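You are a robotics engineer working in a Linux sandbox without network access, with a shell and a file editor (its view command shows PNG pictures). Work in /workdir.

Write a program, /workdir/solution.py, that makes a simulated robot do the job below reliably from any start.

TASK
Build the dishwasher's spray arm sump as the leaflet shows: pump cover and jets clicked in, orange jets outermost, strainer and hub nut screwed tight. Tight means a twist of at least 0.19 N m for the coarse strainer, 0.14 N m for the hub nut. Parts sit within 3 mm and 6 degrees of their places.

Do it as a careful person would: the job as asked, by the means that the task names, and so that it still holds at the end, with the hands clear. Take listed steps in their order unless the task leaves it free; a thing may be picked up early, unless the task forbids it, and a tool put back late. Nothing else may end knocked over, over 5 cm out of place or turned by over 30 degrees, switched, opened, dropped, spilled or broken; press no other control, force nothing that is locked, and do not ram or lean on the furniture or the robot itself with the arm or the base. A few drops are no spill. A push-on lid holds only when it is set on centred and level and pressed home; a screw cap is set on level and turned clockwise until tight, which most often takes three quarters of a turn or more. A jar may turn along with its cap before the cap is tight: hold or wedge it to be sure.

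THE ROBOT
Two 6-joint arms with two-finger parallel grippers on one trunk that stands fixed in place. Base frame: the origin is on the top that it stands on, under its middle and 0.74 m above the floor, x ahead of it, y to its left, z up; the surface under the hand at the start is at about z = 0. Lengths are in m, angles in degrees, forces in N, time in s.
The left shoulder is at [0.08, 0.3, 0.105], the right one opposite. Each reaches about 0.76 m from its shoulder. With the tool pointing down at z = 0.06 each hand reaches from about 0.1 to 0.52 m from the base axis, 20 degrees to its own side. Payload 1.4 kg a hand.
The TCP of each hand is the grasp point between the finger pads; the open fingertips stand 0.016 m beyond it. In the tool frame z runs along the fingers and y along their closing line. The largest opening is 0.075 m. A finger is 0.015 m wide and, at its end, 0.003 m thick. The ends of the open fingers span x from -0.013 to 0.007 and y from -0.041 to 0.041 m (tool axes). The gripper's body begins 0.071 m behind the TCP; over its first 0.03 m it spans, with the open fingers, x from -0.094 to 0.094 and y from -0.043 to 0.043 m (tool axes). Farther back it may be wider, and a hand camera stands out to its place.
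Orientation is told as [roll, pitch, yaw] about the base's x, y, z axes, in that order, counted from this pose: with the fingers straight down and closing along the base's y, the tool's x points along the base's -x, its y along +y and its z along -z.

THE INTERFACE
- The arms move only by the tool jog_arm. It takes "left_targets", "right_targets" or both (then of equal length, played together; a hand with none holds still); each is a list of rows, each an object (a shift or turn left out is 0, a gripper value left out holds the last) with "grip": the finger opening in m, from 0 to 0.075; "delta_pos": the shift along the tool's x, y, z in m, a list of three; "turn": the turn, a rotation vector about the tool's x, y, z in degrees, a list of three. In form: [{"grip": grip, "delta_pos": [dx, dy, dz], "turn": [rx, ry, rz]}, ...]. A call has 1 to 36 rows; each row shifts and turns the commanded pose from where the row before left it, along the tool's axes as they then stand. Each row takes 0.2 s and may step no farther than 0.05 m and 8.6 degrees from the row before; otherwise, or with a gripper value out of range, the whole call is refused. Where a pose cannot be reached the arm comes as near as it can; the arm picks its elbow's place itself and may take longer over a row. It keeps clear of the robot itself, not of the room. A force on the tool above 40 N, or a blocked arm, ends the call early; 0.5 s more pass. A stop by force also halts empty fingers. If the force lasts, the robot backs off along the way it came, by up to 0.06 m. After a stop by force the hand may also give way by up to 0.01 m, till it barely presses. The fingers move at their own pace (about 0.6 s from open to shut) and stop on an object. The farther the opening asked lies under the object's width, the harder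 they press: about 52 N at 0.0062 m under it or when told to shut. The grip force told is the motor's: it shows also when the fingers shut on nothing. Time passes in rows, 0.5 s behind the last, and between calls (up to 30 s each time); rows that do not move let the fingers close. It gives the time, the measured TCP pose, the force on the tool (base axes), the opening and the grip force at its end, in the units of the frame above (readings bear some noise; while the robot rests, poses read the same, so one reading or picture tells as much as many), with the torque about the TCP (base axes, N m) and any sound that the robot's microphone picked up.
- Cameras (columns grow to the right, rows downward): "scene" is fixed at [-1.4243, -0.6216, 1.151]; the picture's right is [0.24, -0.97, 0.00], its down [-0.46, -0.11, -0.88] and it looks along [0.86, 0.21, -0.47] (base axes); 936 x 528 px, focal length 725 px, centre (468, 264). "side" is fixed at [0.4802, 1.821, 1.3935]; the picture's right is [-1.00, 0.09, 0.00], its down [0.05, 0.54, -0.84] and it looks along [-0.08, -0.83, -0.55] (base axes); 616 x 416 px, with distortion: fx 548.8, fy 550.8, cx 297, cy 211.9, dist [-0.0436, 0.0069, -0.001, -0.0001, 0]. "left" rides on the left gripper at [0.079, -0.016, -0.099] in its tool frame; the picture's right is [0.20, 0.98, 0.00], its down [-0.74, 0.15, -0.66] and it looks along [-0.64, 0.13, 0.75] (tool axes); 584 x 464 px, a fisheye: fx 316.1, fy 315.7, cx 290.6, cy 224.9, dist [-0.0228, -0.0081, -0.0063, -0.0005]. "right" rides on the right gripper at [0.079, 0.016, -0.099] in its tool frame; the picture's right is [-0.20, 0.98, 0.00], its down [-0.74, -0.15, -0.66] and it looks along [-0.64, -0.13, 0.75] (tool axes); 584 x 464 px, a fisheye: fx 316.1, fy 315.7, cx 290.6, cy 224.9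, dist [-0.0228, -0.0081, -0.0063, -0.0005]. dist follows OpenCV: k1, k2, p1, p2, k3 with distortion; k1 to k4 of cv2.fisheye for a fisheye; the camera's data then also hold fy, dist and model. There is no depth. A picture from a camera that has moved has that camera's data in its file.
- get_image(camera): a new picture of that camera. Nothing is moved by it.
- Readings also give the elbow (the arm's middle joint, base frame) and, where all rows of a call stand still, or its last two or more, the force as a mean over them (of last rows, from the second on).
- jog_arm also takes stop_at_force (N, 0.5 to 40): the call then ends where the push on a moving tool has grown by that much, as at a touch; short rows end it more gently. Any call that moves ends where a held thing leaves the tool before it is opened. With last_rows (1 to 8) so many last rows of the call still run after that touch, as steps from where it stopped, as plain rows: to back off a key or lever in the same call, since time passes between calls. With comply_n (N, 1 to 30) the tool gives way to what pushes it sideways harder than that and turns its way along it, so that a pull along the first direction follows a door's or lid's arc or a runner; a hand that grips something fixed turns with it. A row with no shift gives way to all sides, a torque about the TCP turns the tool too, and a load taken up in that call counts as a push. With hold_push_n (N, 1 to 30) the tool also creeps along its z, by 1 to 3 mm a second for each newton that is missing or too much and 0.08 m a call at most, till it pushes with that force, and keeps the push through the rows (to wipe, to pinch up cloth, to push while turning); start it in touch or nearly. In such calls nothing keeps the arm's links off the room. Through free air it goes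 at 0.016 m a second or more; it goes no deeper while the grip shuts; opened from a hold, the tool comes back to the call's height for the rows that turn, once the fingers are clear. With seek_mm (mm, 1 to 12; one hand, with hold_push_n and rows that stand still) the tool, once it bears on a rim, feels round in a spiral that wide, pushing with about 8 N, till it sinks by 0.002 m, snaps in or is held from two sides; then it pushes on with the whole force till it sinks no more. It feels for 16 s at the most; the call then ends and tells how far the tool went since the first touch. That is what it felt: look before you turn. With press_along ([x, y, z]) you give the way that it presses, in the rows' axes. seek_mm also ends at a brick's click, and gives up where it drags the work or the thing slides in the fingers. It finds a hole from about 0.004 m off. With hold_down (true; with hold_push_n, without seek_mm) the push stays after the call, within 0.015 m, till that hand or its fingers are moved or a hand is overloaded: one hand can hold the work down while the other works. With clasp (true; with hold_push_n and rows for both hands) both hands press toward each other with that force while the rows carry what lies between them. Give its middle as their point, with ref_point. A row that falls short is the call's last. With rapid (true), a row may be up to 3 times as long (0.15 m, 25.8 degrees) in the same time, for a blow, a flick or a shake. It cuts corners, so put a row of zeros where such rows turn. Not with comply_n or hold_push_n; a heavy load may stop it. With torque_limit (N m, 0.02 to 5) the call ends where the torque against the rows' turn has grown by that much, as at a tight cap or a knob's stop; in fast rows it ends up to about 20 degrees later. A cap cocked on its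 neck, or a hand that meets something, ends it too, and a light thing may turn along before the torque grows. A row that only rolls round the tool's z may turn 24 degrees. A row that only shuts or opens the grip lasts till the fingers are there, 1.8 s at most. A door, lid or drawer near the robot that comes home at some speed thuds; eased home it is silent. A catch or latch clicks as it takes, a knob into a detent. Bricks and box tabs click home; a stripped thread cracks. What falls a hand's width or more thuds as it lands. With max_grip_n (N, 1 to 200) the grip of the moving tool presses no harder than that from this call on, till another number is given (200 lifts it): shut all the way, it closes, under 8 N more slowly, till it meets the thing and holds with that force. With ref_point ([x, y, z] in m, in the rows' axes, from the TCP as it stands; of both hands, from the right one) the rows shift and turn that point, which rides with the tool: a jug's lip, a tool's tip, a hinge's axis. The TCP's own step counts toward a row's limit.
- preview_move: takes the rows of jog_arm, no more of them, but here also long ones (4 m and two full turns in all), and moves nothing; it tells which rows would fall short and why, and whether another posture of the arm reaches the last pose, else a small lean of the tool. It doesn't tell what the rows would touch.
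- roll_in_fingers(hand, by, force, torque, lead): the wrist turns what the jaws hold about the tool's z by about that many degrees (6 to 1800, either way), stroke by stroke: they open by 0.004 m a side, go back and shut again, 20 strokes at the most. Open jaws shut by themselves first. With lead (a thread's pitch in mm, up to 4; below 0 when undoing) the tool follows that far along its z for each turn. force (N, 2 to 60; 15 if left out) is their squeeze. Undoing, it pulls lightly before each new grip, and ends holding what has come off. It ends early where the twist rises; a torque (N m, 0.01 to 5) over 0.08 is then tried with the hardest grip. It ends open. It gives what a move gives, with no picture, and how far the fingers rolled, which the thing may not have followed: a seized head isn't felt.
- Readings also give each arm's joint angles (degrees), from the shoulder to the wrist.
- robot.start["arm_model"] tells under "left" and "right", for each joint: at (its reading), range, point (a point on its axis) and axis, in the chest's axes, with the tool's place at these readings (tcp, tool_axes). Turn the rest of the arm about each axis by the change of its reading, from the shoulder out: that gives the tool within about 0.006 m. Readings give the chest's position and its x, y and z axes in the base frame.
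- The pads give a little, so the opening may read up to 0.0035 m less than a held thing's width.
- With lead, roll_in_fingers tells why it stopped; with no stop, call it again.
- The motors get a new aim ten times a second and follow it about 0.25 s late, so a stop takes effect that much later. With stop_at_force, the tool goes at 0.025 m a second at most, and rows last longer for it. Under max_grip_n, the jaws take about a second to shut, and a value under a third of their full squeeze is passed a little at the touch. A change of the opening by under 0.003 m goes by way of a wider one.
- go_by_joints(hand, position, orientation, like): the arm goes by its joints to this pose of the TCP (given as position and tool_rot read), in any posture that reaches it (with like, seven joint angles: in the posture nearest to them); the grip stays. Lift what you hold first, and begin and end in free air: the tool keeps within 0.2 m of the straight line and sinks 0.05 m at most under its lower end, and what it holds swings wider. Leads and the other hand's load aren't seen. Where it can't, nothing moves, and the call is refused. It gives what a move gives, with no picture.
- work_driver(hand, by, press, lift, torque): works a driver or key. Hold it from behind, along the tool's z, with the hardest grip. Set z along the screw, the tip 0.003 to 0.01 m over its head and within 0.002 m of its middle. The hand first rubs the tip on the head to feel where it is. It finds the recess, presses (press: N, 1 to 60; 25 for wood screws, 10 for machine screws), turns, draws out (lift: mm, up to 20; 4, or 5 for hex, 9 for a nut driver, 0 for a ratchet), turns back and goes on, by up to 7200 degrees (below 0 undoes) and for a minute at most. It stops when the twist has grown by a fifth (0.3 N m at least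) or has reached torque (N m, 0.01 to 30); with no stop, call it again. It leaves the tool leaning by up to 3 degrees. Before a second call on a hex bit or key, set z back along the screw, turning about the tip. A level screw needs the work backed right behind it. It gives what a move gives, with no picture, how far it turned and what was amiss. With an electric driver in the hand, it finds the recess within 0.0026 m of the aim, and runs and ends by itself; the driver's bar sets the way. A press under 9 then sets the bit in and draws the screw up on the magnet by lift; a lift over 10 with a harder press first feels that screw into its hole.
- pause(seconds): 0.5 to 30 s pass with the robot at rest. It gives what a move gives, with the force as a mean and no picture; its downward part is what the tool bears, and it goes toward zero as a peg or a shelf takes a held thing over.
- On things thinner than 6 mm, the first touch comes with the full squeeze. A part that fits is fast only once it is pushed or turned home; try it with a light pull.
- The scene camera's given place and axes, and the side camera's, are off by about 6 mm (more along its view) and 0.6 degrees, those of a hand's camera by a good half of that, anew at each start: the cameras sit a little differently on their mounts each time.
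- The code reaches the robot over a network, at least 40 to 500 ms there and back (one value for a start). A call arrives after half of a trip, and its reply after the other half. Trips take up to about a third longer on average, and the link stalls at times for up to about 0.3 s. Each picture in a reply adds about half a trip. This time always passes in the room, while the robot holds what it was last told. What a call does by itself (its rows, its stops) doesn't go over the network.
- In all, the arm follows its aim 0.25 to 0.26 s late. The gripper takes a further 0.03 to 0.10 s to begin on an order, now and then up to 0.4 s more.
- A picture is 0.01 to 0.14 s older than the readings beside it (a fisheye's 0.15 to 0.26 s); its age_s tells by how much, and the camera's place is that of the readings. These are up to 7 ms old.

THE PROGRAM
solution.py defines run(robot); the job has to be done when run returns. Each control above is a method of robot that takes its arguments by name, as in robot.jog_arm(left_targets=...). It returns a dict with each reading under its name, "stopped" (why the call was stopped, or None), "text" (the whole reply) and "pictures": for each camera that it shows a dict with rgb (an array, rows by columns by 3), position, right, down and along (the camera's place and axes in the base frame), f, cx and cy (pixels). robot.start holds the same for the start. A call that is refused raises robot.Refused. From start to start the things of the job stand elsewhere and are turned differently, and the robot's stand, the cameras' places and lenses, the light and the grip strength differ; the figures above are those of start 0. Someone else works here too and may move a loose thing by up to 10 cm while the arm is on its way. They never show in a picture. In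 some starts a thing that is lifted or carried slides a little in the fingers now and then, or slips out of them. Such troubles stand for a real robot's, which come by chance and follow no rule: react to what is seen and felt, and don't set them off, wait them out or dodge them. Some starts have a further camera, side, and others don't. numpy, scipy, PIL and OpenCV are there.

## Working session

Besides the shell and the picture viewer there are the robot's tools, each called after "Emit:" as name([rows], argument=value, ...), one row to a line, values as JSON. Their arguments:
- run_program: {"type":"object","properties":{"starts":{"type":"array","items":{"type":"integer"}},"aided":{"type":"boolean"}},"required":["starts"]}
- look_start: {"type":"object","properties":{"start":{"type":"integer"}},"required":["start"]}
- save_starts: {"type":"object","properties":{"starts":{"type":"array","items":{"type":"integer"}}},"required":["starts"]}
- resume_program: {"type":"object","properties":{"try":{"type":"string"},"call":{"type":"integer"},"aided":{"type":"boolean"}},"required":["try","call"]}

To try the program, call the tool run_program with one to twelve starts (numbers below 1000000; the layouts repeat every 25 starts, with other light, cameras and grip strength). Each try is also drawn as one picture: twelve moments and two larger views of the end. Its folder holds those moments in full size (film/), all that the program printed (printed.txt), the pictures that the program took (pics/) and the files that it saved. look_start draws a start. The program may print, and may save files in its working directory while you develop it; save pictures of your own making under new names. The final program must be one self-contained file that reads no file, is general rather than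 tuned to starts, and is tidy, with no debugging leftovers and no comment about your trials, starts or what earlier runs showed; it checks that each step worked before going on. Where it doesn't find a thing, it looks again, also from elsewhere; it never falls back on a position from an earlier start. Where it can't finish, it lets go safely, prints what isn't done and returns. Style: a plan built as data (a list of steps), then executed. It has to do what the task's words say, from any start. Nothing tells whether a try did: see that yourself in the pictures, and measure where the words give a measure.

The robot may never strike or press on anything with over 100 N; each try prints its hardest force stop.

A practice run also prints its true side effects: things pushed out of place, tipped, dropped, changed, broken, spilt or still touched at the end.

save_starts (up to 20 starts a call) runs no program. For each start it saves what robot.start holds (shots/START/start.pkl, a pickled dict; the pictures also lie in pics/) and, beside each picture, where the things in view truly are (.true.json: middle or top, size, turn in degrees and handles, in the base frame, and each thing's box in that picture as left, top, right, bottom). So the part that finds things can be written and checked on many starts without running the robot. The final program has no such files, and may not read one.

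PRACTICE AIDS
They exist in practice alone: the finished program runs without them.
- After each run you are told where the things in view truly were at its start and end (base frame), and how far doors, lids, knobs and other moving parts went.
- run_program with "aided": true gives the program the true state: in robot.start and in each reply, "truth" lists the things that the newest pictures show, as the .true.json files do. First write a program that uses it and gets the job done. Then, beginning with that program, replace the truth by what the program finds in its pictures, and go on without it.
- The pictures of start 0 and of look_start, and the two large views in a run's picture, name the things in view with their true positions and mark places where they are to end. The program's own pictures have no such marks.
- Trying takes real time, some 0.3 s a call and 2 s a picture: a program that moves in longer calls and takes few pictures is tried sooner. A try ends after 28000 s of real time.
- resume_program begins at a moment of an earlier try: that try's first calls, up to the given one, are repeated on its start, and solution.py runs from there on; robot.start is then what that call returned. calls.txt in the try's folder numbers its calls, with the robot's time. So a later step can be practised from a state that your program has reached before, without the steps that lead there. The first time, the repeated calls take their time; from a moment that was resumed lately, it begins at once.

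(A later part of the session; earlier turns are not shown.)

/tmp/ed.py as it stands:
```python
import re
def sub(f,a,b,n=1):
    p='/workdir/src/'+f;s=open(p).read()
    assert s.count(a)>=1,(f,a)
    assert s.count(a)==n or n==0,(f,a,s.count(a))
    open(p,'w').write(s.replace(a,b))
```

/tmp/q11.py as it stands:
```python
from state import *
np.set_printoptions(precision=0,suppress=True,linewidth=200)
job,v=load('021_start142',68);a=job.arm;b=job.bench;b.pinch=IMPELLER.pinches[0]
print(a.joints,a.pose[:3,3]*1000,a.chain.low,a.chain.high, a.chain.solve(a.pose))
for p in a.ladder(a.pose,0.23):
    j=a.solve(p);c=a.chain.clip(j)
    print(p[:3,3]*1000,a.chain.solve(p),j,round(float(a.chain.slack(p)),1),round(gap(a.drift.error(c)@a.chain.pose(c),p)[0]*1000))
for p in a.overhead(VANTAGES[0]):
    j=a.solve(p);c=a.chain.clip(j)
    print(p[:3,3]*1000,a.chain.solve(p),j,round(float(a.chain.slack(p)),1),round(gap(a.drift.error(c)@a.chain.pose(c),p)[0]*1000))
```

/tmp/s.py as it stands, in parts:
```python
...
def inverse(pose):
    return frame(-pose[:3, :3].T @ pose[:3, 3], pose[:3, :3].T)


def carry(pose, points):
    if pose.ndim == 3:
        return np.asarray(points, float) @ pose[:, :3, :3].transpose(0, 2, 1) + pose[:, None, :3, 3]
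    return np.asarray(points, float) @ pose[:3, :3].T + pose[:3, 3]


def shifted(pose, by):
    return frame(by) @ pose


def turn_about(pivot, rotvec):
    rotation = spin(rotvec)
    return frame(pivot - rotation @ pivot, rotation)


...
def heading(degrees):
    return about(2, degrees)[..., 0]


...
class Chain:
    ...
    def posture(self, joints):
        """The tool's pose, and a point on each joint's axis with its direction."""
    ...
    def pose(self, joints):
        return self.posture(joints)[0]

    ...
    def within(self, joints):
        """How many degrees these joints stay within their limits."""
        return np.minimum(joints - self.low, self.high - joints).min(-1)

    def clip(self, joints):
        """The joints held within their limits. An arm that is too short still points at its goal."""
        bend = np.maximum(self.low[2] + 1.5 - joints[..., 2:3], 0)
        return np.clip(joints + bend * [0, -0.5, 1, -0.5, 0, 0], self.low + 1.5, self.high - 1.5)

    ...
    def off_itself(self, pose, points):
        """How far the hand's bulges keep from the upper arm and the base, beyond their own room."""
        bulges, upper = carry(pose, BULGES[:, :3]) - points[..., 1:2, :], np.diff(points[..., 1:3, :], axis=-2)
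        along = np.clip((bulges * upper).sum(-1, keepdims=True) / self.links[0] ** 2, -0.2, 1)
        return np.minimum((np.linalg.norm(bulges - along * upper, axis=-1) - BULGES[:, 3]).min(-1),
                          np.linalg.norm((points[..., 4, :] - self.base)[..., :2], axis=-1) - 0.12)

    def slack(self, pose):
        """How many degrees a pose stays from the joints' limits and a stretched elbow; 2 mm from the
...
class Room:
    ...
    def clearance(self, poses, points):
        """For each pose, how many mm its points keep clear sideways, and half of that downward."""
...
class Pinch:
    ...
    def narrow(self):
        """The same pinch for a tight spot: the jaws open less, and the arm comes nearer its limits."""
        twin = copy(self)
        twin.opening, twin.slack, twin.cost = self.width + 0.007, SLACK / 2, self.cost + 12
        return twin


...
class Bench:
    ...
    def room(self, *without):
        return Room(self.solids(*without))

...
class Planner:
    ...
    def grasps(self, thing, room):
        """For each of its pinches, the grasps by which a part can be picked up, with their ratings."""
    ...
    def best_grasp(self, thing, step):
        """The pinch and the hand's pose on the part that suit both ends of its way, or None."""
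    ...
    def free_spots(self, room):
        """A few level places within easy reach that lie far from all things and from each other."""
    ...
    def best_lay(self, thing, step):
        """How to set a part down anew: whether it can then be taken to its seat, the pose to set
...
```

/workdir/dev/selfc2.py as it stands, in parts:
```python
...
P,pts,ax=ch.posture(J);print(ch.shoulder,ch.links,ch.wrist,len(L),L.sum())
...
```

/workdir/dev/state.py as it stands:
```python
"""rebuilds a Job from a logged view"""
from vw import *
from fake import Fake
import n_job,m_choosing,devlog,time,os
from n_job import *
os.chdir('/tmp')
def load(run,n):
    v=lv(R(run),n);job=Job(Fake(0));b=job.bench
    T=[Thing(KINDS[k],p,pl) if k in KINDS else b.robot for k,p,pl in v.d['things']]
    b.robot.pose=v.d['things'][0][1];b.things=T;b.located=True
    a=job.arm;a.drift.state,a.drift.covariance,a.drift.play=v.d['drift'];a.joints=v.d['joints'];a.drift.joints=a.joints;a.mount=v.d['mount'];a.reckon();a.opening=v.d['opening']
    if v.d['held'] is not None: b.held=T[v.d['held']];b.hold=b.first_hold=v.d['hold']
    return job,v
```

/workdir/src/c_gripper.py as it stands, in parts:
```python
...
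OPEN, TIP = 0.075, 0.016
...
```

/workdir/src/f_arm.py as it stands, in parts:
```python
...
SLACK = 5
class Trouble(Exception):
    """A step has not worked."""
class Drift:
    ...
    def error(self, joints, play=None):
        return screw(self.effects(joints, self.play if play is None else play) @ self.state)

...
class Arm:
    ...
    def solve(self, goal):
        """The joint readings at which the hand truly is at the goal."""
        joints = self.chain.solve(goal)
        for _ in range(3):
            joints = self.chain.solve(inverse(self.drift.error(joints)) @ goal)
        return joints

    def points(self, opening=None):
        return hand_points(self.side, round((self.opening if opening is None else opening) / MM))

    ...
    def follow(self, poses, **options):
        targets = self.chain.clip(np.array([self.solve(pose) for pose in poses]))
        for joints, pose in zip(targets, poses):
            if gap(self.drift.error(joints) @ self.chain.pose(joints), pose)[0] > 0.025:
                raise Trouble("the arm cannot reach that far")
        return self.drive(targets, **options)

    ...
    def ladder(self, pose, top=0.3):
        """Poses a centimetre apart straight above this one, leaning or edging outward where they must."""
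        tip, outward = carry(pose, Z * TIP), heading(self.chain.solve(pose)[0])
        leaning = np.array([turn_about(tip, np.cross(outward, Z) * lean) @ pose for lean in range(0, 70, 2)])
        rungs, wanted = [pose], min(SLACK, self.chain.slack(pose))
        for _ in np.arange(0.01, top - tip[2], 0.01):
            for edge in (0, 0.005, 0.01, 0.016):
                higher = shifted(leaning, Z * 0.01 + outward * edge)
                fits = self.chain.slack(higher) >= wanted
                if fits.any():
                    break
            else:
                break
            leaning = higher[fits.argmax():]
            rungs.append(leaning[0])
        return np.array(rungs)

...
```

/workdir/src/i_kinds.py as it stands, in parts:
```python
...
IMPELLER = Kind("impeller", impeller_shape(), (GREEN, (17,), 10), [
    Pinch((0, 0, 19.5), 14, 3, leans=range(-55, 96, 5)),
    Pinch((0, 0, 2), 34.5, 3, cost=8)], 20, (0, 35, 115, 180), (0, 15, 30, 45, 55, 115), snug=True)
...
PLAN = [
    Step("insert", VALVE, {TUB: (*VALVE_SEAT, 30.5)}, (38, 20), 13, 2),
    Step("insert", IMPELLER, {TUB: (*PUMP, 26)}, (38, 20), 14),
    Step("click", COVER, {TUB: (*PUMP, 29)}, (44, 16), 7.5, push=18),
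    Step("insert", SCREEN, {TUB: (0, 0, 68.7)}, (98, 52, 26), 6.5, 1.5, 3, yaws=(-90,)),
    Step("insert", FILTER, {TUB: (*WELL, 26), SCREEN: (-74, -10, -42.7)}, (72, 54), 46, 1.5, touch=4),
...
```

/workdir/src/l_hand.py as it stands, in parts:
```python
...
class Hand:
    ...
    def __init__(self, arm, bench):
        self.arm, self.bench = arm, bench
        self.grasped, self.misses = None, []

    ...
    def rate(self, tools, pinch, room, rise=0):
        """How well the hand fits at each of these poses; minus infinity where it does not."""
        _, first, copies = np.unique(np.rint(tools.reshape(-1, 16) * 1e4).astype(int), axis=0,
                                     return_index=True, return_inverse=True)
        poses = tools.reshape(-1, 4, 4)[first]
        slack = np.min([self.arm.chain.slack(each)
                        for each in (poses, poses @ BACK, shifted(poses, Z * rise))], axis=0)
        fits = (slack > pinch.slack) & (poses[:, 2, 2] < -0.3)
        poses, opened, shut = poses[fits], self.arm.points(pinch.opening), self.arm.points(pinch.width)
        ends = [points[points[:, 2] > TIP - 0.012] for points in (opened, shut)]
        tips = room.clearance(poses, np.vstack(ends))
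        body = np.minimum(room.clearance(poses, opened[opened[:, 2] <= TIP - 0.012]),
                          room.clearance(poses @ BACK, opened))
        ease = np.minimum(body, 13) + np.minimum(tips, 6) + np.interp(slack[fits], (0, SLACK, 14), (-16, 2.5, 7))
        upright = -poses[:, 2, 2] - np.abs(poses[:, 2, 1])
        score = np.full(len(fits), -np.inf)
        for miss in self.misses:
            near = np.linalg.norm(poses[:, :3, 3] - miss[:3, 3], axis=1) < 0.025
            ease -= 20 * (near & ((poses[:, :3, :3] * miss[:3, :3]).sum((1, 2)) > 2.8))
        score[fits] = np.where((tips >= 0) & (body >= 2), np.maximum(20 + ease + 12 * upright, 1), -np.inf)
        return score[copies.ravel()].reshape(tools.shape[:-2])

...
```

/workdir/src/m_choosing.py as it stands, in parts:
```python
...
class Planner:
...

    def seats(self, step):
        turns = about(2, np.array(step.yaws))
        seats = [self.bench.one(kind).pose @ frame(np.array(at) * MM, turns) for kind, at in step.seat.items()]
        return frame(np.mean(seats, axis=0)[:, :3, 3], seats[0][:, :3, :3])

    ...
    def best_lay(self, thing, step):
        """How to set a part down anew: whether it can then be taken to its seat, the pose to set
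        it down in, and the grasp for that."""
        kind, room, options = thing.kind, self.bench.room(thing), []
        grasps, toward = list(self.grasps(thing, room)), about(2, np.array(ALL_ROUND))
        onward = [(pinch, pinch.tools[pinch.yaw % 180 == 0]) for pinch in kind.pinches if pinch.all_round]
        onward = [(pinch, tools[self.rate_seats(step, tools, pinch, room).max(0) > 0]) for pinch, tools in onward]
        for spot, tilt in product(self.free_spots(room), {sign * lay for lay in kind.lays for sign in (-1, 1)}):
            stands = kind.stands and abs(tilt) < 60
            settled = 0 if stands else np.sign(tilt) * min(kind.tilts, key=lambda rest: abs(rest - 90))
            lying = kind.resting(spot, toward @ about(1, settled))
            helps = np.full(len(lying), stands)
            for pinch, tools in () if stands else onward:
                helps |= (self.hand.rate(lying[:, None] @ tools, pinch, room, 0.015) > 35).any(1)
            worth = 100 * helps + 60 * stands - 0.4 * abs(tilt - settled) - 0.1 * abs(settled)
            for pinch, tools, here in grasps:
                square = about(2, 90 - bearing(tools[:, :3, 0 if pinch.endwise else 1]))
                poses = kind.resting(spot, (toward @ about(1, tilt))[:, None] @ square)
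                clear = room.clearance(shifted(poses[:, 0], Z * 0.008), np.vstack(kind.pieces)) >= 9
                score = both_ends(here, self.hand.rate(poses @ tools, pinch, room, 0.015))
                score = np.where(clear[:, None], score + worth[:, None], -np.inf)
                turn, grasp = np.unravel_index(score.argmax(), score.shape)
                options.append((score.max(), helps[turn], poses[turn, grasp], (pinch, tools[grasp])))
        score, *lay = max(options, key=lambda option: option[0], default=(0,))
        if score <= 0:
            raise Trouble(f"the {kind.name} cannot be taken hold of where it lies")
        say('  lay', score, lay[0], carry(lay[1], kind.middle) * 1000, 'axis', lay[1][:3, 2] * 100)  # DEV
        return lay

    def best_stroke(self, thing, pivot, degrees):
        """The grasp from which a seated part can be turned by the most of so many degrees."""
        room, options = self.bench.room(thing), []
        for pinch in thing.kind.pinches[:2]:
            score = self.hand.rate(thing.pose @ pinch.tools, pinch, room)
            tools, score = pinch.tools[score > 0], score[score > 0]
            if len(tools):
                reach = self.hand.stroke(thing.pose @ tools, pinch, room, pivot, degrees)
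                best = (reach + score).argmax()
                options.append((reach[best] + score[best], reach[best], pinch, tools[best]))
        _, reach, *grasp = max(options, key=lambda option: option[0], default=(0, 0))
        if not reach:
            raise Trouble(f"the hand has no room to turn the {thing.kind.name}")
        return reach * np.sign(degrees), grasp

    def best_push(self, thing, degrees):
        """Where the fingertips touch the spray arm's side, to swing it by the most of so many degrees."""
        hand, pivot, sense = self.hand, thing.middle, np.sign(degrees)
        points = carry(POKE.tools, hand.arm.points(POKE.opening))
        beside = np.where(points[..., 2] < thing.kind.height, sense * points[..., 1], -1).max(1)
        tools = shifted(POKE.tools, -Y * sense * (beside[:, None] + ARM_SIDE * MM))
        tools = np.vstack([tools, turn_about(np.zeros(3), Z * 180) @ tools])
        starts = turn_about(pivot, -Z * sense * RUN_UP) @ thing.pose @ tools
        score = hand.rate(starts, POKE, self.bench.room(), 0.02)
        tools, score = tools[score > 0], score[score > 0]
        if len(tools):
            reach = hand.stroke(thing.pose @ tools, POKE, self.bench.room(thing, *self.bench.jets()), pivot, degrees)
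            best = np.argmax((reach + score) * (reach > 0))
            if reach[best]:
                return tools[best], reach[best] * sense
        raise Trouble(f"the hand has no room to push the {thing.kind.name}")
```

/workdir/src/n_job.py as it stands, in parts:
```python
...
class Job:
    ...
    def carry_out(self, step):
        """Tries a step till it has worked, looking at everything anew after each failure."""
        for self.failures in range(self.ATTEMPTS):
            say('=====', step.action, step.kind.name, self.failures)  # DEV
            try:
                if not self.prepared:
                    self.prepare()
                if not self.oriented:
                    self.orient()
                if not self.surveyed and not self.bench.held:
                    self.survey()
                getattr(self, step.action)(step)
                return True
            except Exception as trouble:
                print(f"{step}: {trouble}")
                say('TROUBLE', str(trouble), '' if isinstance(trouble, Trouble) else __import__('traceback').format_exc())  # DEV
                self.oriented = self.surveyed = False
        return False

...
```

```bash
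cd /workdir; dev/py vw.py 021_start140 3 4 5 6 p; sed -n '/^def impeller_shape/,/^def /p' src/g_parts.py
```

```text
def impeller_shape():
    shape = Shape().lathe([(17.25, 0), (17.25, 3.1)], GREEN).tube(11, 3, 10)
    return shape.lathe([(7.4, 12), (7.4, 24)], GREEN).hole(3, 24).hole(3, 0, up=-1)


def cover_shape():Traceback (most recent call last):
  File "/workdir/dev/vw.py", line 22, in <module>
    mont([show(lv(r,n),2.4 if zoom else 1.15,plain,(170,70,420,290) if zoom else None) for n in ns],3 if zoom and len(ns)>4 else 2,labels=ns)
               ~~^^^^^
  File "/workdir/dev/fit.py", line 75, in lv
    d=pickle.load(open((run(n) if isinstance(n,int) else n)+'/v/%04d.pkl'%i,'rb'));f,c,t=d['lens']
                  ~~~~^^^^^^^^^^^^^^^^^^^^^^^^^^^^^^^^^^^^^^^^^^^^^^^^^^^^^^^^^^^
FileNotFoundError: [Errno 2] No such file or directory: '/workdir/runs/021_start140/v/0004.pkl'
```

```bash
cd /workdir; cat > /tmp/q12.py <<'E'
from state import *
np.set_printoptions(precision=0,suppress=True,linewidth=200)
job,v=load('021_start140',65);a=job.arm;b=job.bench;h=job.hand
th=[t for t in b.things if t.kind is IMPELLER][0];room=b.room(th)
print(th.middle*1000,th.pose[:3,2]*100,a.chain.base*1000, a.drift.state[:6]*1000)
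for t in b.things:
    if np.linalg.norm(t.middle-th.middle)<0.2: print(t.kind.name,t.middle*1000)
for wide in IMPELLER.pinches:
  for pinch in (wide,wide.narrow()):
    poses=th.pose@pinch.tools
    sl=[a.chain.slack(e) for e in (poses,poses@BACK,shifted(poses,Z*.015))];slack=np.min(sl,0)
    opened,shut=a.points(pinch.opening),a.points(pinch.width)
    ends=[p[p[:,2]>TIP-.012] for p in (opened,shut)]
    tips=room.clearance(poses,np.vstack(ends))
    body=np.minimum(room.clearance(poses,opened[opened[:,2]<=TIP-.012]),room.clearance(poses@BACK,opened))
    down=poses[:,2,2]<-.3
    print(pinch.width,len(poses),'down',down.sum(),'slack',(down&(slack>pinch.slack)).sum(),'tips',(down&(tips>=0)).sum(),'body',(down&(body>=2)).sum(),'both',(down&(tips>=0)&(body>=2)).sum())
    ok=np.where(down&(tips>=0)&(body>=0))[0];ok=ok[np.argsort(-slack[ok])][:8]
    for i in ok:
        j=a.chain.solve(poses[i]);ps,pt,_=a.chain.posture(j)
        print('   ',pinch.yaw[i],poses[i,:3,2]*100,j,[round(float(s[i]),1) for s in sl],tips[i],body[i],'within',round(float(a.chain.within(j))),'self',round(float(a.chain.off_itself(ps,pt)*1000)))
    ok=np.where(down&(slack>pinch.slack))[0];ok=ok[np.argsort(-np.minimum(tips,body)[ok])][:4]
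    for i in ok: print('  s',pinch.yaw[i],poses[i,:3,2]*100,a.chain.solve(poses[i]),round(slack[i],1),tips[i],body[i])
E
dev/py /tmp/q12.py; ls runs/021_start140/v | head -14 | xargs; ls runs/021_start140
```

```text
[ 200. -310.   21.] [-66.   6.  75.] [  60. -300.    0.] [ 10.  14.  -0.   2. -13. -11.]
spray arm [ 273. -169.   26.]
pump cover [ 170. -370.   16.]
impeller [ 200. -310.   21.]
thrust washer [ 247. -496.   31.]
blue jet [ 309. -453.   35.]
blue jet [ 252. -449.   35.]
blue jet [ 314. -357.   35.]
blue jet [ 256. -353.   35.]
orange jet [ 253. -401.   35.]
orange jet [ 312. -404.   35.]
0.014 744 down 555 slack 0 tips 555 body 20 both 20
    195 [-23.   1. -97.] [ -4.  -3. 117.  79.  -1.  -1.] [2.5, 7.2, 3.7] 13 4 within 23 self 5
    180 [-19.  22. -96.] [-15.  -2. 118.  79.   9.   2.] [2.3, 6.4, 3.5] 9 6 within 23 self 5
    210 [-23. -21. -95.] [  8.  -1. 117.  79. -10.  -4.] [1.6, 6.9, 2.7] 9 2 within 23 self 3
    165 [-12.  41. -91.] [-27.   0. 119.  79.  18.   5.] [1.1, 4.4, 2.1] 9 0 within 23 self 2
    60 [-39. -66. -64.] [ 31.   7. 119. 101. -21. 160.] [-42.3, -40.3, -42.3] 13 4 within -42 self 25
    330 [-29.  70. -66.] [ -39.    5.  120.  100.   21. -162.] [-44.3, -42.2, -44.3] 13 4 within -44 self 23
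    330 [-22.  67. -71.] [ -40.   -1.  123.   98.   22. -164.] [-45.5, -42.9, -45.5] 13 6 within -46 self 14
    45 [-49. -46. -74.] [ 20.   2. 118. 100. -15. 166.] [-48.3, -46.7, -48.3] 13 0 within -48 self 32
0.014 744 down 555 slack 1 tips 555 body 21 both 21
    195 [-23.   1. -97.] [ -4.  -3. 117.  79.  -1.  -1.] [2.5, 7.2, 3.7] 13 4 within 23 self 5
    180 [-19.  22. -96.] [-15.  -2. 118.  79.   9.   2.] [2.3, 6.4, 3.5] 9 6 within 23 self 5
    210 [-23. -21. -95.] [  8.  -1. 117.  79. -10.  -4.] [1.6, 6.9, 2.7] 9 2 within 23 self 3
    165 [-12.  41. -91.] [-27.   0. 119.  79.  18.   5.] [1.1, 4.4, 2.1] 9 2 within 23 self 2
    60 [-39. -66. -64.] [ 31.   7. 119. 101. -21. 160.] [-42.3, -40.3, -42.3] 13 4 within -42 self 25
    330 [-29.  70. -66.] [ -39.    5.  120.  100.   21. -162.] [-44.3, -42.2, -44.3] 13 6 within -44 self 23
    330 [-22.  67. -71.] [ -40.   -1.  123.   98.   22. -164.] [-45.5, -42.9, -45.5] 13 6 within -46 self 14
    45 [-49. -46. -74.] [ 20.   2. 118. 100. -15. 166.] [-48.3, -46.7, -48.3] 13 0 within -48 self 32
  s 195 [-23.   1. -97.] [ -4.  -3. 117.  79.  -1.  -1.] 2.5 13 4
0.0345 1728 down 668 slack 34 tips 47 body 14 both 1
    15 [-23.   1. -97.] [ -3. -21. 130.  85.  -0. 179.] [-60.6, -60.5, -60.6] 0 0 within -61 self 13
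    15 [-32.   1. -95.] [ -3. -15. 126.  87.  -0. 179.] [-60.7, -60.6, -60.7] 0 6 within -61 self 24
  s 135 [-12.  84. -53.] [-41.  34. 108.  89.  34.  18.] 5.6 -1 -1
  s 135 [ -6.  81. -58.] [-42.  29. 111.  86.  34.  15.] 5.5 -1 -1
  s 150 [-29.  70. -66.] [-32.  29. 106.  88.  26.  13.] 6.5 -1 -1
  s 150 [-22.  67. -71.] [-33.  24. 110.  85.  26.  11.] 8.9 -1 -1
0.0345 1728 down 668 slack 51 tips 63 body 13 both 1
    15 [-32.   1. -95.] [ -3. -15. 126.  87.  -0. 179.] [-60.7, -60.6, -60.7] 0 6 within -61 self 24
  s 120 [  6.  93. -37.] [-49.  40. 110.  91.  41.  23.] 3.0 -1 -1
  s 135 [-12.  84. -53.] [-41.  34. 108.  89.  34.  18.] 5.6 -1 -1
  s 135 [ -6.  81. -58.] [-42.  29. 111.  86.  34.  15.] 5.5 -1 -1
  s 135 [  0.  78. -63.] [-43.  24. 115.  82.  35.  13.] 3.9 -1 -1
0003.pkl 0005.pkl 0007.pkl 0009.pkl 0011.pkl 0013.pkl 0015.pkl 0017.pkl 0019.pkl 0022.pkl 0024.pkl 0027.pkl 0032.pkl 0034.pkl
calls.txt
dev.txt
film
film.png
pics
printed.txt
solution.py
v
```

```bash
cd /workdir; cat > /tmp/q13.py <<'E'
from state import *
np.set_printoptions(precision=1,suppress=True,linewidth=200)
job,v=load('021_start140',65);a=job.arm;b=job.bench;h=job.hand;P=job.planner
th=[t for t in b.things if t.kind is IMPELLER][0];room=b.room(th)
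g=list(P.grasps(th,room));print([(p.width,len(t),s) for p,t,s in g])
print([s*1000 for s in P.free_spots(room)])
try: print(P.best_grasp(th,PLAN[1]));print(P.best_lay(th,PLAN[1]))
except Trouble as e: print(e)
j=np.array([-4,-3,117,79,-1,-1.]);pose,points,_=a.chain.posture(j)
bulges, upper = carry(pose, BULGES[:, :3]) - points[..., 1:2, :], np.diff(points[..., 1:3, :], axis=-2)
along = np.clip((bulges * upper).sum(-1, keepdims=True) / a.chain.links[0] ** 2, -0.2, 1)
print((np.linalg.norm(bulges - along * upper, axis=-1) - BULGES[:, 3])*1000,np.linalg.norm((points[..., 4, :] - a.chain.base)[..., :2], axis=-1)*1000-120)
E
dev/py /tmp/q13.py; dev/py vw.py 021_start140 11 13 15 17; cat dev/selfc2.py | head -40; sed -n '/^def screw/,/^def /p;/^def twist_of/,/^def /p;/^def freedom/,/^class /p' src/*.py
```

```text
[(0.014, 1, array([22.9]))]
[array([ 130., -110.,    0.]), array([332.5,  45. ,  18. ]), array([ 387.5, -422.5,   18. ]), array([162.5, -25. ,   0. ])]
None
[np.True_, array([[ 0.9,  0.3,  0.3,  0.1],
       [-0.3,  1. , -0. , -0.1],
       [-0.2, -0.1,  1. ,  0. ],
       [ 0. ,  0. ,  0. ,  1. ]]), (<i_kinds.Pinch object at 0x7f5a2dd0e7b0>, array([[ 0.6,  0.3,  0.8, -0. ],
       [ 0.1, -1. ,  0.2, -0. ],
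       [ 0.8,  0. , -0.6,  0. ],
       [ 0. ,  0. ,  0. ,  1. ]]))]
[  5.5 107.1  74.5  74.8 126.4 126.5] 99.9080607231432
from fit import *
from f_arm import *
data,model,chest=pickle.load(open('/workdir/runs/020_start168/pv.pkl','rb'))
ch=Chain(model,chest);J,L=pickle.load(open('/tmp/jl.pkl','rb'))
k=np.abs(J[:,0])<45;J,L=J[k],L[k]
P,pts,ax=ch.posture(J);print(ch.shoulder,ch.links,ch.wrist,len(L),L.sum())
def dist(C):
    c=carry(P,np.array(C)*MM)[...,None,:];st=pts[:,None,:2];li=np.diff(pts[:,None,:3],axis=-2)
    al=np.clip(((c-st)*li).sum(-1)/(li**2).sum(-1),0,1)
    return np.linalg.norm(c-st-al[...,None]*li,axis=-1)
C=[(87,17,-109),(-10,35,-75),(-10,-35,-75),(-65,35,-75),(-65,-35,-75),(-44,0,-140),(0,30,-10),(0,-30,-10)]
D=dist(C)*1000
print(np.percentile(D[L==0],0.2,axis=0).round().tolist())
for g in ([88,72],[85,70],[80,68],[90,75]):
  for extra in ([0]*8,[-8,0,0,0,0,15,-5,-5]):
    m=(D-np.array(g)-np.array(extra)[:,None]).min((1,2))
    print(g,extra,[(t,round(100*(m[L==1]>t).mean(),1),round(100*(m[L==0]<t).mean(),1)) for t in (0,5,10,15)].__repr__().replace('np.float64',''))
w=np.hypot(*(pts[:,4,:2]-ch.base[:2]).T);print('old: bad admitted',((w>0.138)&(L==1)).sum()/L.sum())
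for j in ([-46.1,2.5,130.6,77.9,14.8,-25.2],[-40.5,-3.2,136.3,77.5,12.1,-30.3]):
    J=np.array([j]);P,pts,ax=ch.posture(J);print((dist(C)*1000).round()[0].tolist())
J,L=pickle.load(open('/tmp/jl.pkl','rb'));k=np.abs(J[:,0])<45;J,L=J[k],L[k]
c=ch.clearance(J)*1000
for t in (5,10,15,20): print(t,'bad admitted',(c[L==1]>t).mean().round(3),'good lost',(c[L==0]<t).mean().round(3))
def freedom(pivot, shift, turn, axes=np.eye(3)):
    """The ways in which a pose may be off, as twists of one standard deviation each."""
    shifts = np.broadcast_to(shift, 3)[:, None] * axes.T
    turns = np.radians(np.broadcast_to(turn, 3))[:, None] * axes.T
    return np.block([[shifts, np.zeros((3, 3))], [np.cross(pivot, turns), turns]])


def screw(twist):
def screw(twist):
    """The motion that a twist (shift at the origin, turn in radians) makes."""
    """The motion that a twist (shift at the origin, turn in radians) makes."""
    angle = np.linalg.norm(twist[3:]) + 1e-9
    angle = np.linalg.norm(twist[3:]) + 1e-9
    cross = np.cross(np.eye(3), twist[3:] / angle)
    cross = np.cross(np.eye(3), twist[3:] / angle)
    bend = (np.eye(3) + (1 - np.cos(angle)) / angle * cross
    bend = (np.eye(3) + (1 - np.cos(angle)) / angle * cross
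            + (1 - np.sin(angle) / angle) * cross @ cross)
            + (1 - np.sin(angle) / angle) * cross @ cross)
    return frame(bend @ twist[:3], spin(np.degrees(twist[3:])))
    return frame(bend @ twist[:3], spin(np.degrees(twist[3:])))




def twist_of(motion):
def twist_of(motion):
def twist_of(motion):
    turn = np.radians(spin_of(motion))
    turn = np.radians(spin_of(motion))
    return np.append(motion[:3, 3] - np.cross(turn, motion[:3, 3]) / 2, turn)
    return np.append(motion[:3, 3] - np.cross(turn, motion[:3, 3]) / 2, turn)




def pixel_motion(view, points, ways):
def pixel_motion(view, points, ways):
    """How the pixels of these points move with each of the twists."""
    motion = ways[:, None, :3] + np.cross(ways[:, None, 3:], points)
    return (view.project(points + 0.01 * motion) - view.project(points)) / 0.01


def refine(views, shape, pose, ways, others=(), reaches=(6, 4, 3, 2, 1.5, 1.5), start=None):
    """Draws a shape onto the edges that the views show, within the given ways."""
    amounts = np.zeros(len(ways)) if start is None else start.copy()
    found = total = 0
    for reach in reaches:
        now = screw(amounts @ ways) @ pose
        slopes, offsets, clarities = [np.zeros((0, len(ways)))], [[]], [[]]
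        for view in views:
            edges = view.visible(shape, now, others)
            if len(edges.point):
                pixels, normals = view.trace(edges, now)
                offset, clarity = view.find(pixels, normals, edges.paint, reach)
                motion = pixel_motion(view, carry(now, edges.point), ways)
                slopes.append((motion * normals).sum(2).T)
                offsets.append(offset)
                clarities.append(clarity)
        slope, offset, clarity = map(np.concatenate, (slopes, offsets, clarities))
        step, left = np.zeros(len(ways)), offset
        for _ in range(4):
            weight = clarity / (1 + (left / (0.45 * reach)) ** 2) ** 2 / (0.6 * reach) ** 2
            stiffness = slope.T @ (slope * weight[:, None]) + np.eye(len(ways))
            step = np.linalg.solve(stiffness, slope.T @ (weight * offset) - amounts)
            left = offset - slope @ step
        amounts += step
        found, total = (np.minimum(2 * clarity, 1) * np.exp(-left ** 2 / 2)).sum(), len(left)
    spread = np.linalg.cholesky(np.linalg.inv(stiffness)).T @ ways
    return Match(screw(amounts @ ways) @ pose, found / max(total, 1), found, spread)


def search(view, shape, pose, ways, others=(), keep=4):
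    """Like refine, but for a first guess that may be many pixels off."""
    edges = view.visible(shape, pose, others)
    if len(edges.point) < 10:
        return Match(pose, 0, 0, ways)
    edges = Edges(*(column[::len(column) // 300 + 1] for column in edges))
    pixels, normals = view.trace(edges, pose)
    motion = pixel_motion(view, carry(pose, edges.point), ways)
    across = (motion * normals).sum(2)
    sizes, axes = np.linalg.eigh(across @ across.T / len(pixels))
    random = np.random.default_rng(0)
    amounts = np.zeros((1, len(ways)))
    for scatter, blur, count, survivors in ((99, 4, 1500, 30), (4, 2.5, 1200, 30), (2, 1.5, 900, 30)):
        widths = np.minimum(1.2, scatter / np.sqrt(np.maximum(sizes, 1e-9)))
        noise = random.normal(size=(count, len(ways))) * widths @ axes.T
        amounts = np.vstack([amounts, amounts[np.arange(count) % len(amounts)] + noise])
        moved = pixels + np.tensordot(amounts, motion, 1)
        tone = cv2.GaussianBlur(view.tone, (0, 0), blur)
        change = sample(tone, moved - blur * normals) - sample(tone, moved + blur * normals)
        drop = contrast(change, edges.paint) * view.shows(moved)
        score = (drop / (np.abs(drop) + 0.15)).sum(1) - 0.5 * (amounts ** 2).sum(1)
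        amounts = distinct(amounts[np.argsort(-score)[:300]], across, blur / 2, survivors)
    matches = [refine([view], shape, pose, ways, others, (4, 3, 2, 1.5, 1.5), start)
               for start in distinct(amounts, across, 3, keep)]
    return max(matches, key=lambda match: match.count)


def distinct(amounts, across, apart, count):
    """The first few guesses that differ from each other by more than so many pixels."""
    looks, chosen = amounts @ across, []
    while len(amounts) and len(chosen) < count:
        chosen.append(amounts[0])
        far = np.sqrt(((looks - looks[0]) ** 2).mean(1)) > apart
        amounts, looks = amounts[far], looks[far]
    return np.array(chosen)
import numpy as np,pickle,time,os,cv2
cv2.setNumThreads(1)
F=None;N=[0];V=[]
def f():
    global F
    if F is None: F=open('dev.txt','w',buffering=1)
    return F
def fmt(a):
    if isinstance(a,(np.ndarray,list,tuple)):
        try: return '['+' '.join('%.1f'%x for x in np.ravel(a))+']'
        except Exception: return str(a)
    if isinstance(a,(float,np.floating)): return '%.2f'%a
    return str(a)
def say(*a): f().write(' '.join(fmt(x) for x in a)+'\n')
def call(arm,opt):
    N[0]+=1;r=arm.reply
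    extra=[l for l in r['text'].split('\n') if not l.startswith(("hardest","stops so far",'left','right_','right joints','chest','time','head','truth'))]
    say('    c%d'%N[0],arm.side[0],'t%.0f'%r['time'],arm.pose[:3,3]*1000,'w%.1f'%(arm.opening*1000),'g%.0f'%r[arm.side+'_grip_force'],'F',arm.force,'T[%.2f %.2f %.2f]'%tuple(arm.torque),'lag',arm.aim-arm.joints,{k:v for k,v in opt.items() if k!='press_along'} or '',' | '.join(extra)[:300])
def view(v,bench,match=None,**k):
    N[0]+=1;os.makedirs('v',exist_ok=True);a=bench.arm
    for t in (a.truth if isinstance(getattr(a,'truth',None),list) else []): ALL[t['name'],tuple(np.round(t['centre'],2)) if 'jet' in t['name'] else 0]=t
    d=dict(pose=v.pose,free=np.packbits(v.free),png=cv2.imencode('.png',v.rgb)[1],lens=(v.lens.focal,v.lens.centre,v.lens.terms),tool=a.pose,opening=a.opening,mount=a.mount,joints=a.joints,truth=getattr(a,'truth',None),
      things=[(t.kind.name,t.pose,t.placed) for t in bench.things],held=bench.things.index(bench.held) if bench.held else None,hold=bench.hold,ways=a.drift.ways(),drift=(a.drift.state,a.drift.covariance,a.drift.play),**k)
    pickle.dump(d,open('v/%04d.pkl'%N[0],'wb'));return N[0]
ALL={}
def truth(arm,thing,old=False):
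    T=getattr(arm,'truth',None)
    if old: T=list(ALL.values())
    if not thing or not isinstance(T,list): return ''
    key=thing.kind.name.split()[-1];c=[t for t in T if key in t['name']]
    if not c: return ''
    t=min(c,key=lambda t:np.linalg.norm(t['centre']-thing.middle))
    return 'TRUE %s tilt %s yaw %s err %s'%(fmt(np.array(t['centre'])*1000),t['tilt'],t['yaw'],fmt((thing.middle-t['centre'])*1000))
from d_matching import *  # DEV


# ---------------------------------------------------------------- kinematics

JOINTS = [0, 1, 3, 4, 5, 6]
FINGERS_DOWN = np.diag([-1.0, 1, -1])
WALL = -0.73
BULGES = np.array([(87, 17, -109, 60), (-44, 0, -140, 90), *product((-10, -65), (-35, 35), [-75], [76])]) * MM


def tool_reading(reply, side):
    turn = Rotation.from_euler("xyz", reply[side + "_tool_rot"], degrees=True)
    return frame(reply[side + "_position"], turn.as_matrix() @ FINGERS_DOWN)


class Chain:
```

View /tmp/a.png

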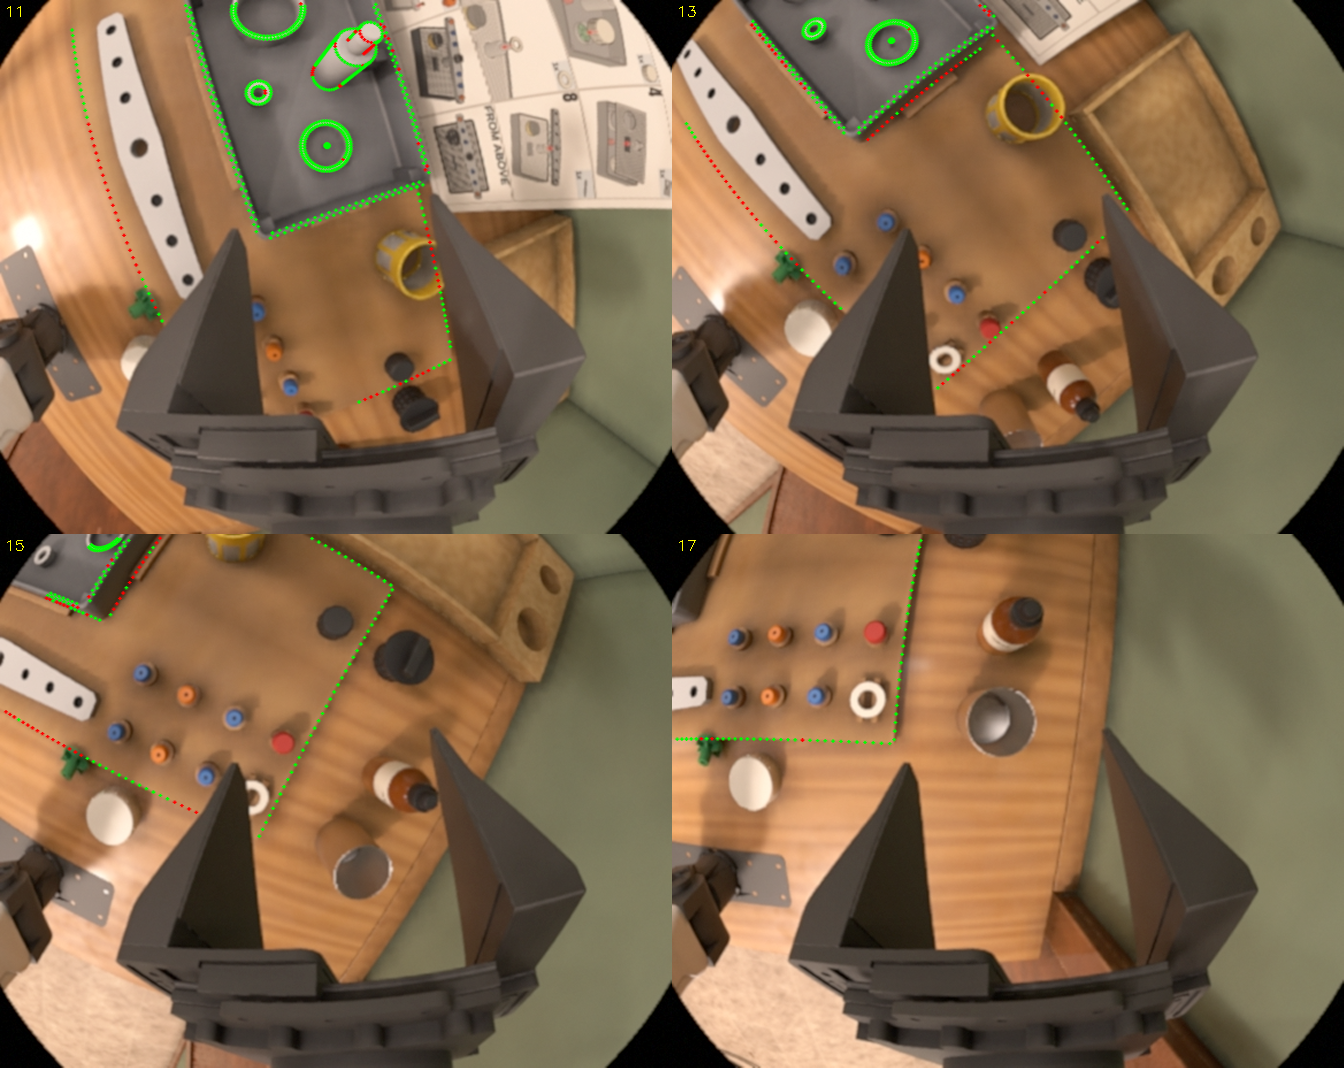

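```bash
cd /workdir; cat > /tmp/e1.py <<'E'
from ed import sub
sub('f_arm.py','''        for joints, pose in zip(targets, poses):
            if gap(self.drift.error(joints) @ self.chain.pose(joints), pose)[0] > 0.025:
                raise Trouble("the arm cannot reach that far")
        return''','''        short = [gap(self.drift.error(joints) @ self.chain.pose(joints), pose)[0]
                 for joints, pose in zip(targets, poses)]
        if short[-1] > 0.03 or max(short) > 0.06:
            raise Trouble("the arm cannot reach that far")
        return''')
sub('f_arm.py','''        tip, outward = carry(pose, Z * TIP), heading(self.chain.solve(pose)[0])
        leaning = np.array([turn_about(tip, np.cross(outward, Z) * lean) @ pose for lean in range(0, 70, 2)])
        rungs, wanted = [pose], min(SLACK, self.chain.slack(pose))
''','''        joints = self.chain.solve(pose)
        tip, outward, as_read = carry(pose, Z * TIP), heading(joints[0]), inverse(self.drift.error(joints))
        leaning = np.array([turn_about(tip, np.cross(outward, Z) * lean) @ pose for lean in range(0, 70, 2)])

        def slack(poses):
            return np.minimum(self.chain.slack(poses), self.chain.slack(as_read @ poses) + SLACK / 2)

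        rungs, wanted = [pose], min(SLACK, slack(pose))
''')
sub('f_arm.py','fits = self.chain.slack(higher) >= wanted','fits = slack(higher) >= wanted')
sub('l_hand.py','self.grasped, self.misses = None, []','self.grasped, self.misses, self.daring = None, [], 0')
sub('l_hand.py','fits = (slack > pinch.slack) &','fits = (slack > pinch.slack - self.daring) &')
sub('l_hand.py','''        score[fits] = np.where((tips >= 0) & (body >= 2), np.maximum(20 + ease + 12 * upright, 1), -np.inf)
''','''        clear = (tips >= 0) & (body >= max(2 - self.daring / 2, 0))
        score[fits] = np.where(clear, np.maximum(20 + ease + 12 * upright, 1), -np.inf)
''')
sub('m_choosing.py','''    def seats(self, step):''','''    def no_way(self, why):
        """The trouble to raise. At the next try, the arm may come nearer to its limits."""
        self.hand.daring = min(self.hand.daring + 2, SLACK + 1)
        return Trouble(why)

    def seats(self, step):''')
sub('m_choosing.py','raise Trouble(f"the {kind.name} cannot be taken','raise self.no_way(f"the {kind.name} cannot be taken')
sub('m_choosing.py','raise Trouble(f"the hand has no room to turn','raise self.no_way(f"the hand has no room to turn')
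sub('m_choosing.py','raise Trouble(f"the hand has no room to push','raise self.no_way(f"the hand has no room to push')
sub('n_job.py','''        for self.failures in range(self.ATTEMPTS):''','''        self.hand.daring = 0
        for self.failures in range(self.ATTEMPTS):''')
E
cd /tmp && python3 e1.py && cd /workdir && dev/py /tmp/q11.py | head -24; grep -n "arm.follow\|\.go(" src/*.py | cut -c1-170
```

```text
[-37.  49.  40.  87.  -8. -39.] [ 413. -581.   39.] [-148.  -88.    8.  -74.  -88. -118.] [173. 118. 161. 102.  88. 118.] [-39.  43.  49.  79.  -7. -35.]
[ 413. -581.   39.] [-39.  43.  49.  79.  -7. -35.] [-37.  49.  40.  87.  -8. -39.] 18.7 0
[ 413. -581.   49.] [-39.  43.  47.  82.  -7. -35.] [-37.  49.  37.  89.  -8. -39.] 17.9 0
[ 413. -581.   59.] [-39.  43.  45.  84.  -7. -35.] [-37.  50.  34.  91.  -8. -39.] 16.9 0
[ 413. -581.   69.] [-39.  44.  42.  86.  -7. -35.] [-37.  50.  31.  94.  -8. -39.] 15.4 0
[ 413. -581.   79.] [-39.  44.  39.  89.  -7. -35.] [-37.  51.  27.  97.  -8. -39.] 12.9 0
[ 412. -580.   89.] [-39.  41.  42.  87.  -7. -35.] [-37.  48.  31.  95.  -8. -39.] 14.5 0
[ 412. -580.   99.] [-39.  39.  44.  86.  -7. -35.] [-37.  45.  34.  93.  -8. -39.] 16.0 0
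[ 412. -580.  109.] [-39.  39.  41.  88.  -7. -35.] [-37.  46.  30.  96.  -8. -39.] 13.4 0
[ 412. -580.  119.] [-39.  37.  42.  87.  -7. -35.] [-37.  43.  32.  94.  -8. -39.] 14.8 0
[ 411. -579.  129.] [-39.  35.  44.  86.  -7. -35.] [-37.  41.  35.  92.  -8. -39.] 16.2 0
[ 411. -579.  139.] [-39.  35.  41.  88.  -7. -35.] [-37.  42.  30.  95.  -8. -39.] 13.4 0
[ 411. -579.  149.] [-39.  33.  42.  87.  -7. -35.] [-37.  39.  33.  94.  -8. -39.] 14.7 0
[ 410. -579.  159.] [-39.  31.  43.  86.  -7. -35.] [-37.  37.  34.  92.  -8. -39.] 15.9 0
[ 410. -579.  169.] [-39.  32.  39.  89.  -7. -35.] [-37.  38.  30.  96.  -8. -39.] 13.0 0
[ 410. -578.  178.] [-39.  30.  41.  88.  -7. -35.] [-37.  36.  31.  94.  -8. -39.] 14.2 0
[ 410. -578.  188.] [-39.  28.  42.  86.  -7. -35.] [-37.  34.  33.  92.  -9. -39.] 15.4 0
[ 409. -578.  198.] [-39.  26.  43.  85.  -7. -35.] [-37.  32.  34.  91.  -9. -39.] 16.0 0
[ 409. -578.  208.] [-39.  28.  38.  88.  -7. -35.] [-37.  34.  29.  95.  -9. -39.] 13.4 0
[ 409. -577.  218.] [-39.  26.  39.  87.  -7. -35.] [-37.  32.  30.  93.  -9. -39.] 14.5 0
[ 408. -577.  228.] [-39.  24.  40.  86.  -7. -35.] [-37.  30.  32.  92.  -9. -39.] 14.9 0
[ 408. -577.  237.] [-39.  23.  40.  85.  -7. -35.] [-37.  28.  33.  91.  -9. -39.] 15.1 0
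[ 413. -581.   59.] [-39.  43.  45.  84.  -7. -35.] [-37.  50.  34.  91.  -8. -39.] 16.9 0
[ 412. -580.   89.] [-39.  41.  42.  87.  -7. -35.] [-37.  48.  31.  95.  -8. -39.] 14.5 0
src/l_hand.py:52:        done = self.arm.follow(poses, **options)
src/l_hand.py:58:        self.go(straight(self.arm.pose, goal, step), **options)
src/l_hand.py:88:        self.go(path, grip=opening)
src/l_hand.py:158:            if arm.follow(straight(arm.pose, shifted(arm.pose, -Z * 0.005), 0.002), free=False, stop_at_force=1):
src/l_hand.py:178:            self.go(path[done + 1:done + ahead + 1], free=False, rest=2)
src/l_hand.py:186:                if arm.follow(path[:done:-2][::-1], free=False, torque_limit=0.2):
src/l_hand.py:205:        self.go([start] + [pose for pose in path if self.arm.chain.within(self.arm.solve(pose)) > 0])
src/l_hand.py:218:        self.go([tool_at(angle) for angle in np.linspace(-run_up, degrees, int(abs(degrees) / 2) + 5)[1:]])
src/l_hand.py:228:        self.go([turn_about(pivot, Z * angle) @ end for angle in np.linspace(degrees, 0, int(abs(degrees) / 7) + 2)])
src/n_job.py:55:        self.idle_arm.follow(self.idle_arm.overhead(STOWED))
src/n_job.py:59:                self.arm.follow(self.arm.overhead(joints))
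src/n_job.py:65:        self.hand.go(self.arm.overhead(joints))
src/n_job.py:133:            self.hand.go(arm.ladder(arm.pose)[1:rung + 1], grip=OPEN)
src/n_job.py:246:                self.hand.go(arm.ladder(arm.pose)[:5] if attempt == 1 else arm.overhead(VANTAGES[attempt - 2]))
src/n_job.py:359:            hand.go(self.arm.overhead(LOOKOUTS[0][4]))
```

```bash
cd /workdir; W=200 dev/ar 021_start143 1 14 2; echo ------; W=200 dev/ar 021_start143 2 22 6
```

```text
 c77 r t123 [465.3 -570.6 26.2] w62.3 g0 F [-7.3 6.2 -2.5] 
 c78 r t124 [465.2 -570.4 26.1] w53.4 g35 F [-5.2 4.4 -0.5] {'max_grip_n': 40} 
 c79 r t126 [463.4 -568.9 37.8] w53.4 g36 F [-7.1 6.5 -1.6] 
 hold 0.67 66 0.69 68 centre [-0.4 -0.3 8.8] turn [0.2 0.1 0]
 look 80 0.89 39 moved [0.6 0.7 -0.7] [0.1 -0 0.1] TRUE [484 -555 26] tilt 1 yaw -54 err [-20.6 -12.7 0.1]
seat 44.93 joints [0.7 23.2 80.1 76.3 4.7 -93.6]
 c81 r t130 [432.7 -236.5 101.4] w53 g40 F [6.1 1.2 0.4] 
 SLID far [-29.9 0 -2.1] [0 -81.7 -1.2]
 hold 0.70 78 0.70 78 centre [-15.7 -0.2 22.9] turn [0 0 0]
 look 82 0.76 276 moved [-0.4 -1.6 -0.5] [-0.2 0.2 -0.1] TRUE [436 -243 77] tilt 81 yaw -1 err [-5.2 -9.8 -0.7]
 seat off [-2.6 -28.7 45.1] [-80.6 4.4 2.1]
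 unmoved? fine filter 0.08 6.66 [472.3 -372 49.3]
TROUBLE the fine filter has been moved 
===== click pump cover 1
 c83 r t134 [354.7 -190.7 246.6] w53 g40 F [3.7 1.1 3.5] 
------
 look 88 0.68 68 moved [0.1 -0.2 -0.1] [-0.1 0 -0.1] TRUE [127 -122 32] tilt 90 yaw 107 err [1.4 7.5 1.2]
 c89 r t144 [111.2 -116.8 54.1] w53 g40 F [-0.6 0.6 2] 
 c90 r t145 [110.9 -117.5 50.2] w53 g40 F [1.3 0.9 5.2] 
 c91 r t146 [110.9 -117.5 50.2] w53 g40 F [1.3 -0.1 3.1] 
 c92 r t147 [111 -117.5 50.1] w61.6 g0 F [1.7 0.2 1.6] {'max_grip_n': 200} 
 c93 r t149 [106.6 -119.6 78.3] w61.6 g0 F [2.4 0.2 -2.8] 
 c94 r t151 [107.1 -119.1 118.1] w74.9 g0 F [-0.2 -0.1 -3.3] 
 look 95 0.64 744 moved [-0 -1.7 -1.5] [-0.1 -0.3 0] 
 c96 r t153 [106.7 -124.1 186.8] w74.9 g0 F [-1 -0.1 -3.4] 
 look 97 0.65 1025 moved [-0.3 -0.4 -0.5] [-0.3 0.2 0] 
 find pump cover [61.3 179 131.1 -114.6 26.7 89]
 TRUE [128 -120 27] tilt 90 yaw 107 err [3.1 5.4 -0.3]
 lay 240.71 True [315 35 31.8] axis [0 0 100]
grasp pump cover width 55.20 tool z [61.1 15 -77.7] joints [115.6 -8.5 137 60.9 -38 75.4]
 c98 r t163 [104.9 -119.5 119] w74.9 g0 F [-1 0.1 2.3] 
 look 99 0.78 386 moved [1.6 -1.8 -0.6] [-0.7 -0.4 0] 
 sight pump cover 0.55 79 by [-0.7 0 -0.2] [0.1 -0.4 0.3] at [130.4 -114.6 26.5] TRUE [128 -120 27] tilt 90 yaw 107 err [3.1 5.4 -0.3]
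 c100 r t165 [107.3 -121.4 77.6] w74.9 g0 F [-0.6 0.5 1.1] right hand out of reach, approached as far as the arm can: row 4 (row 4: the arm would meet the robot's body; short by 0.013 m and 0 degrees)
TROUBLE the arm was stopped: it would meet itself 
===== click pump cover 2
 c101 r t167 [93.2 -96.3 87] w74.9 g0 F [3.3 -2.3 -1.6] 
 c102 r t175 [236.4 -122 209.3] w74.9 g0 F [-4.2 -2 -3.6] 
 c103 r t177 [352.6 -180.8 246.1] w74.9 g0 F [-4.6 1.4 -3.9] 
 look 104 0.63 1062 moved [0.7 -0.2 0.1] [-0.2 -0.1 0.4] 
```

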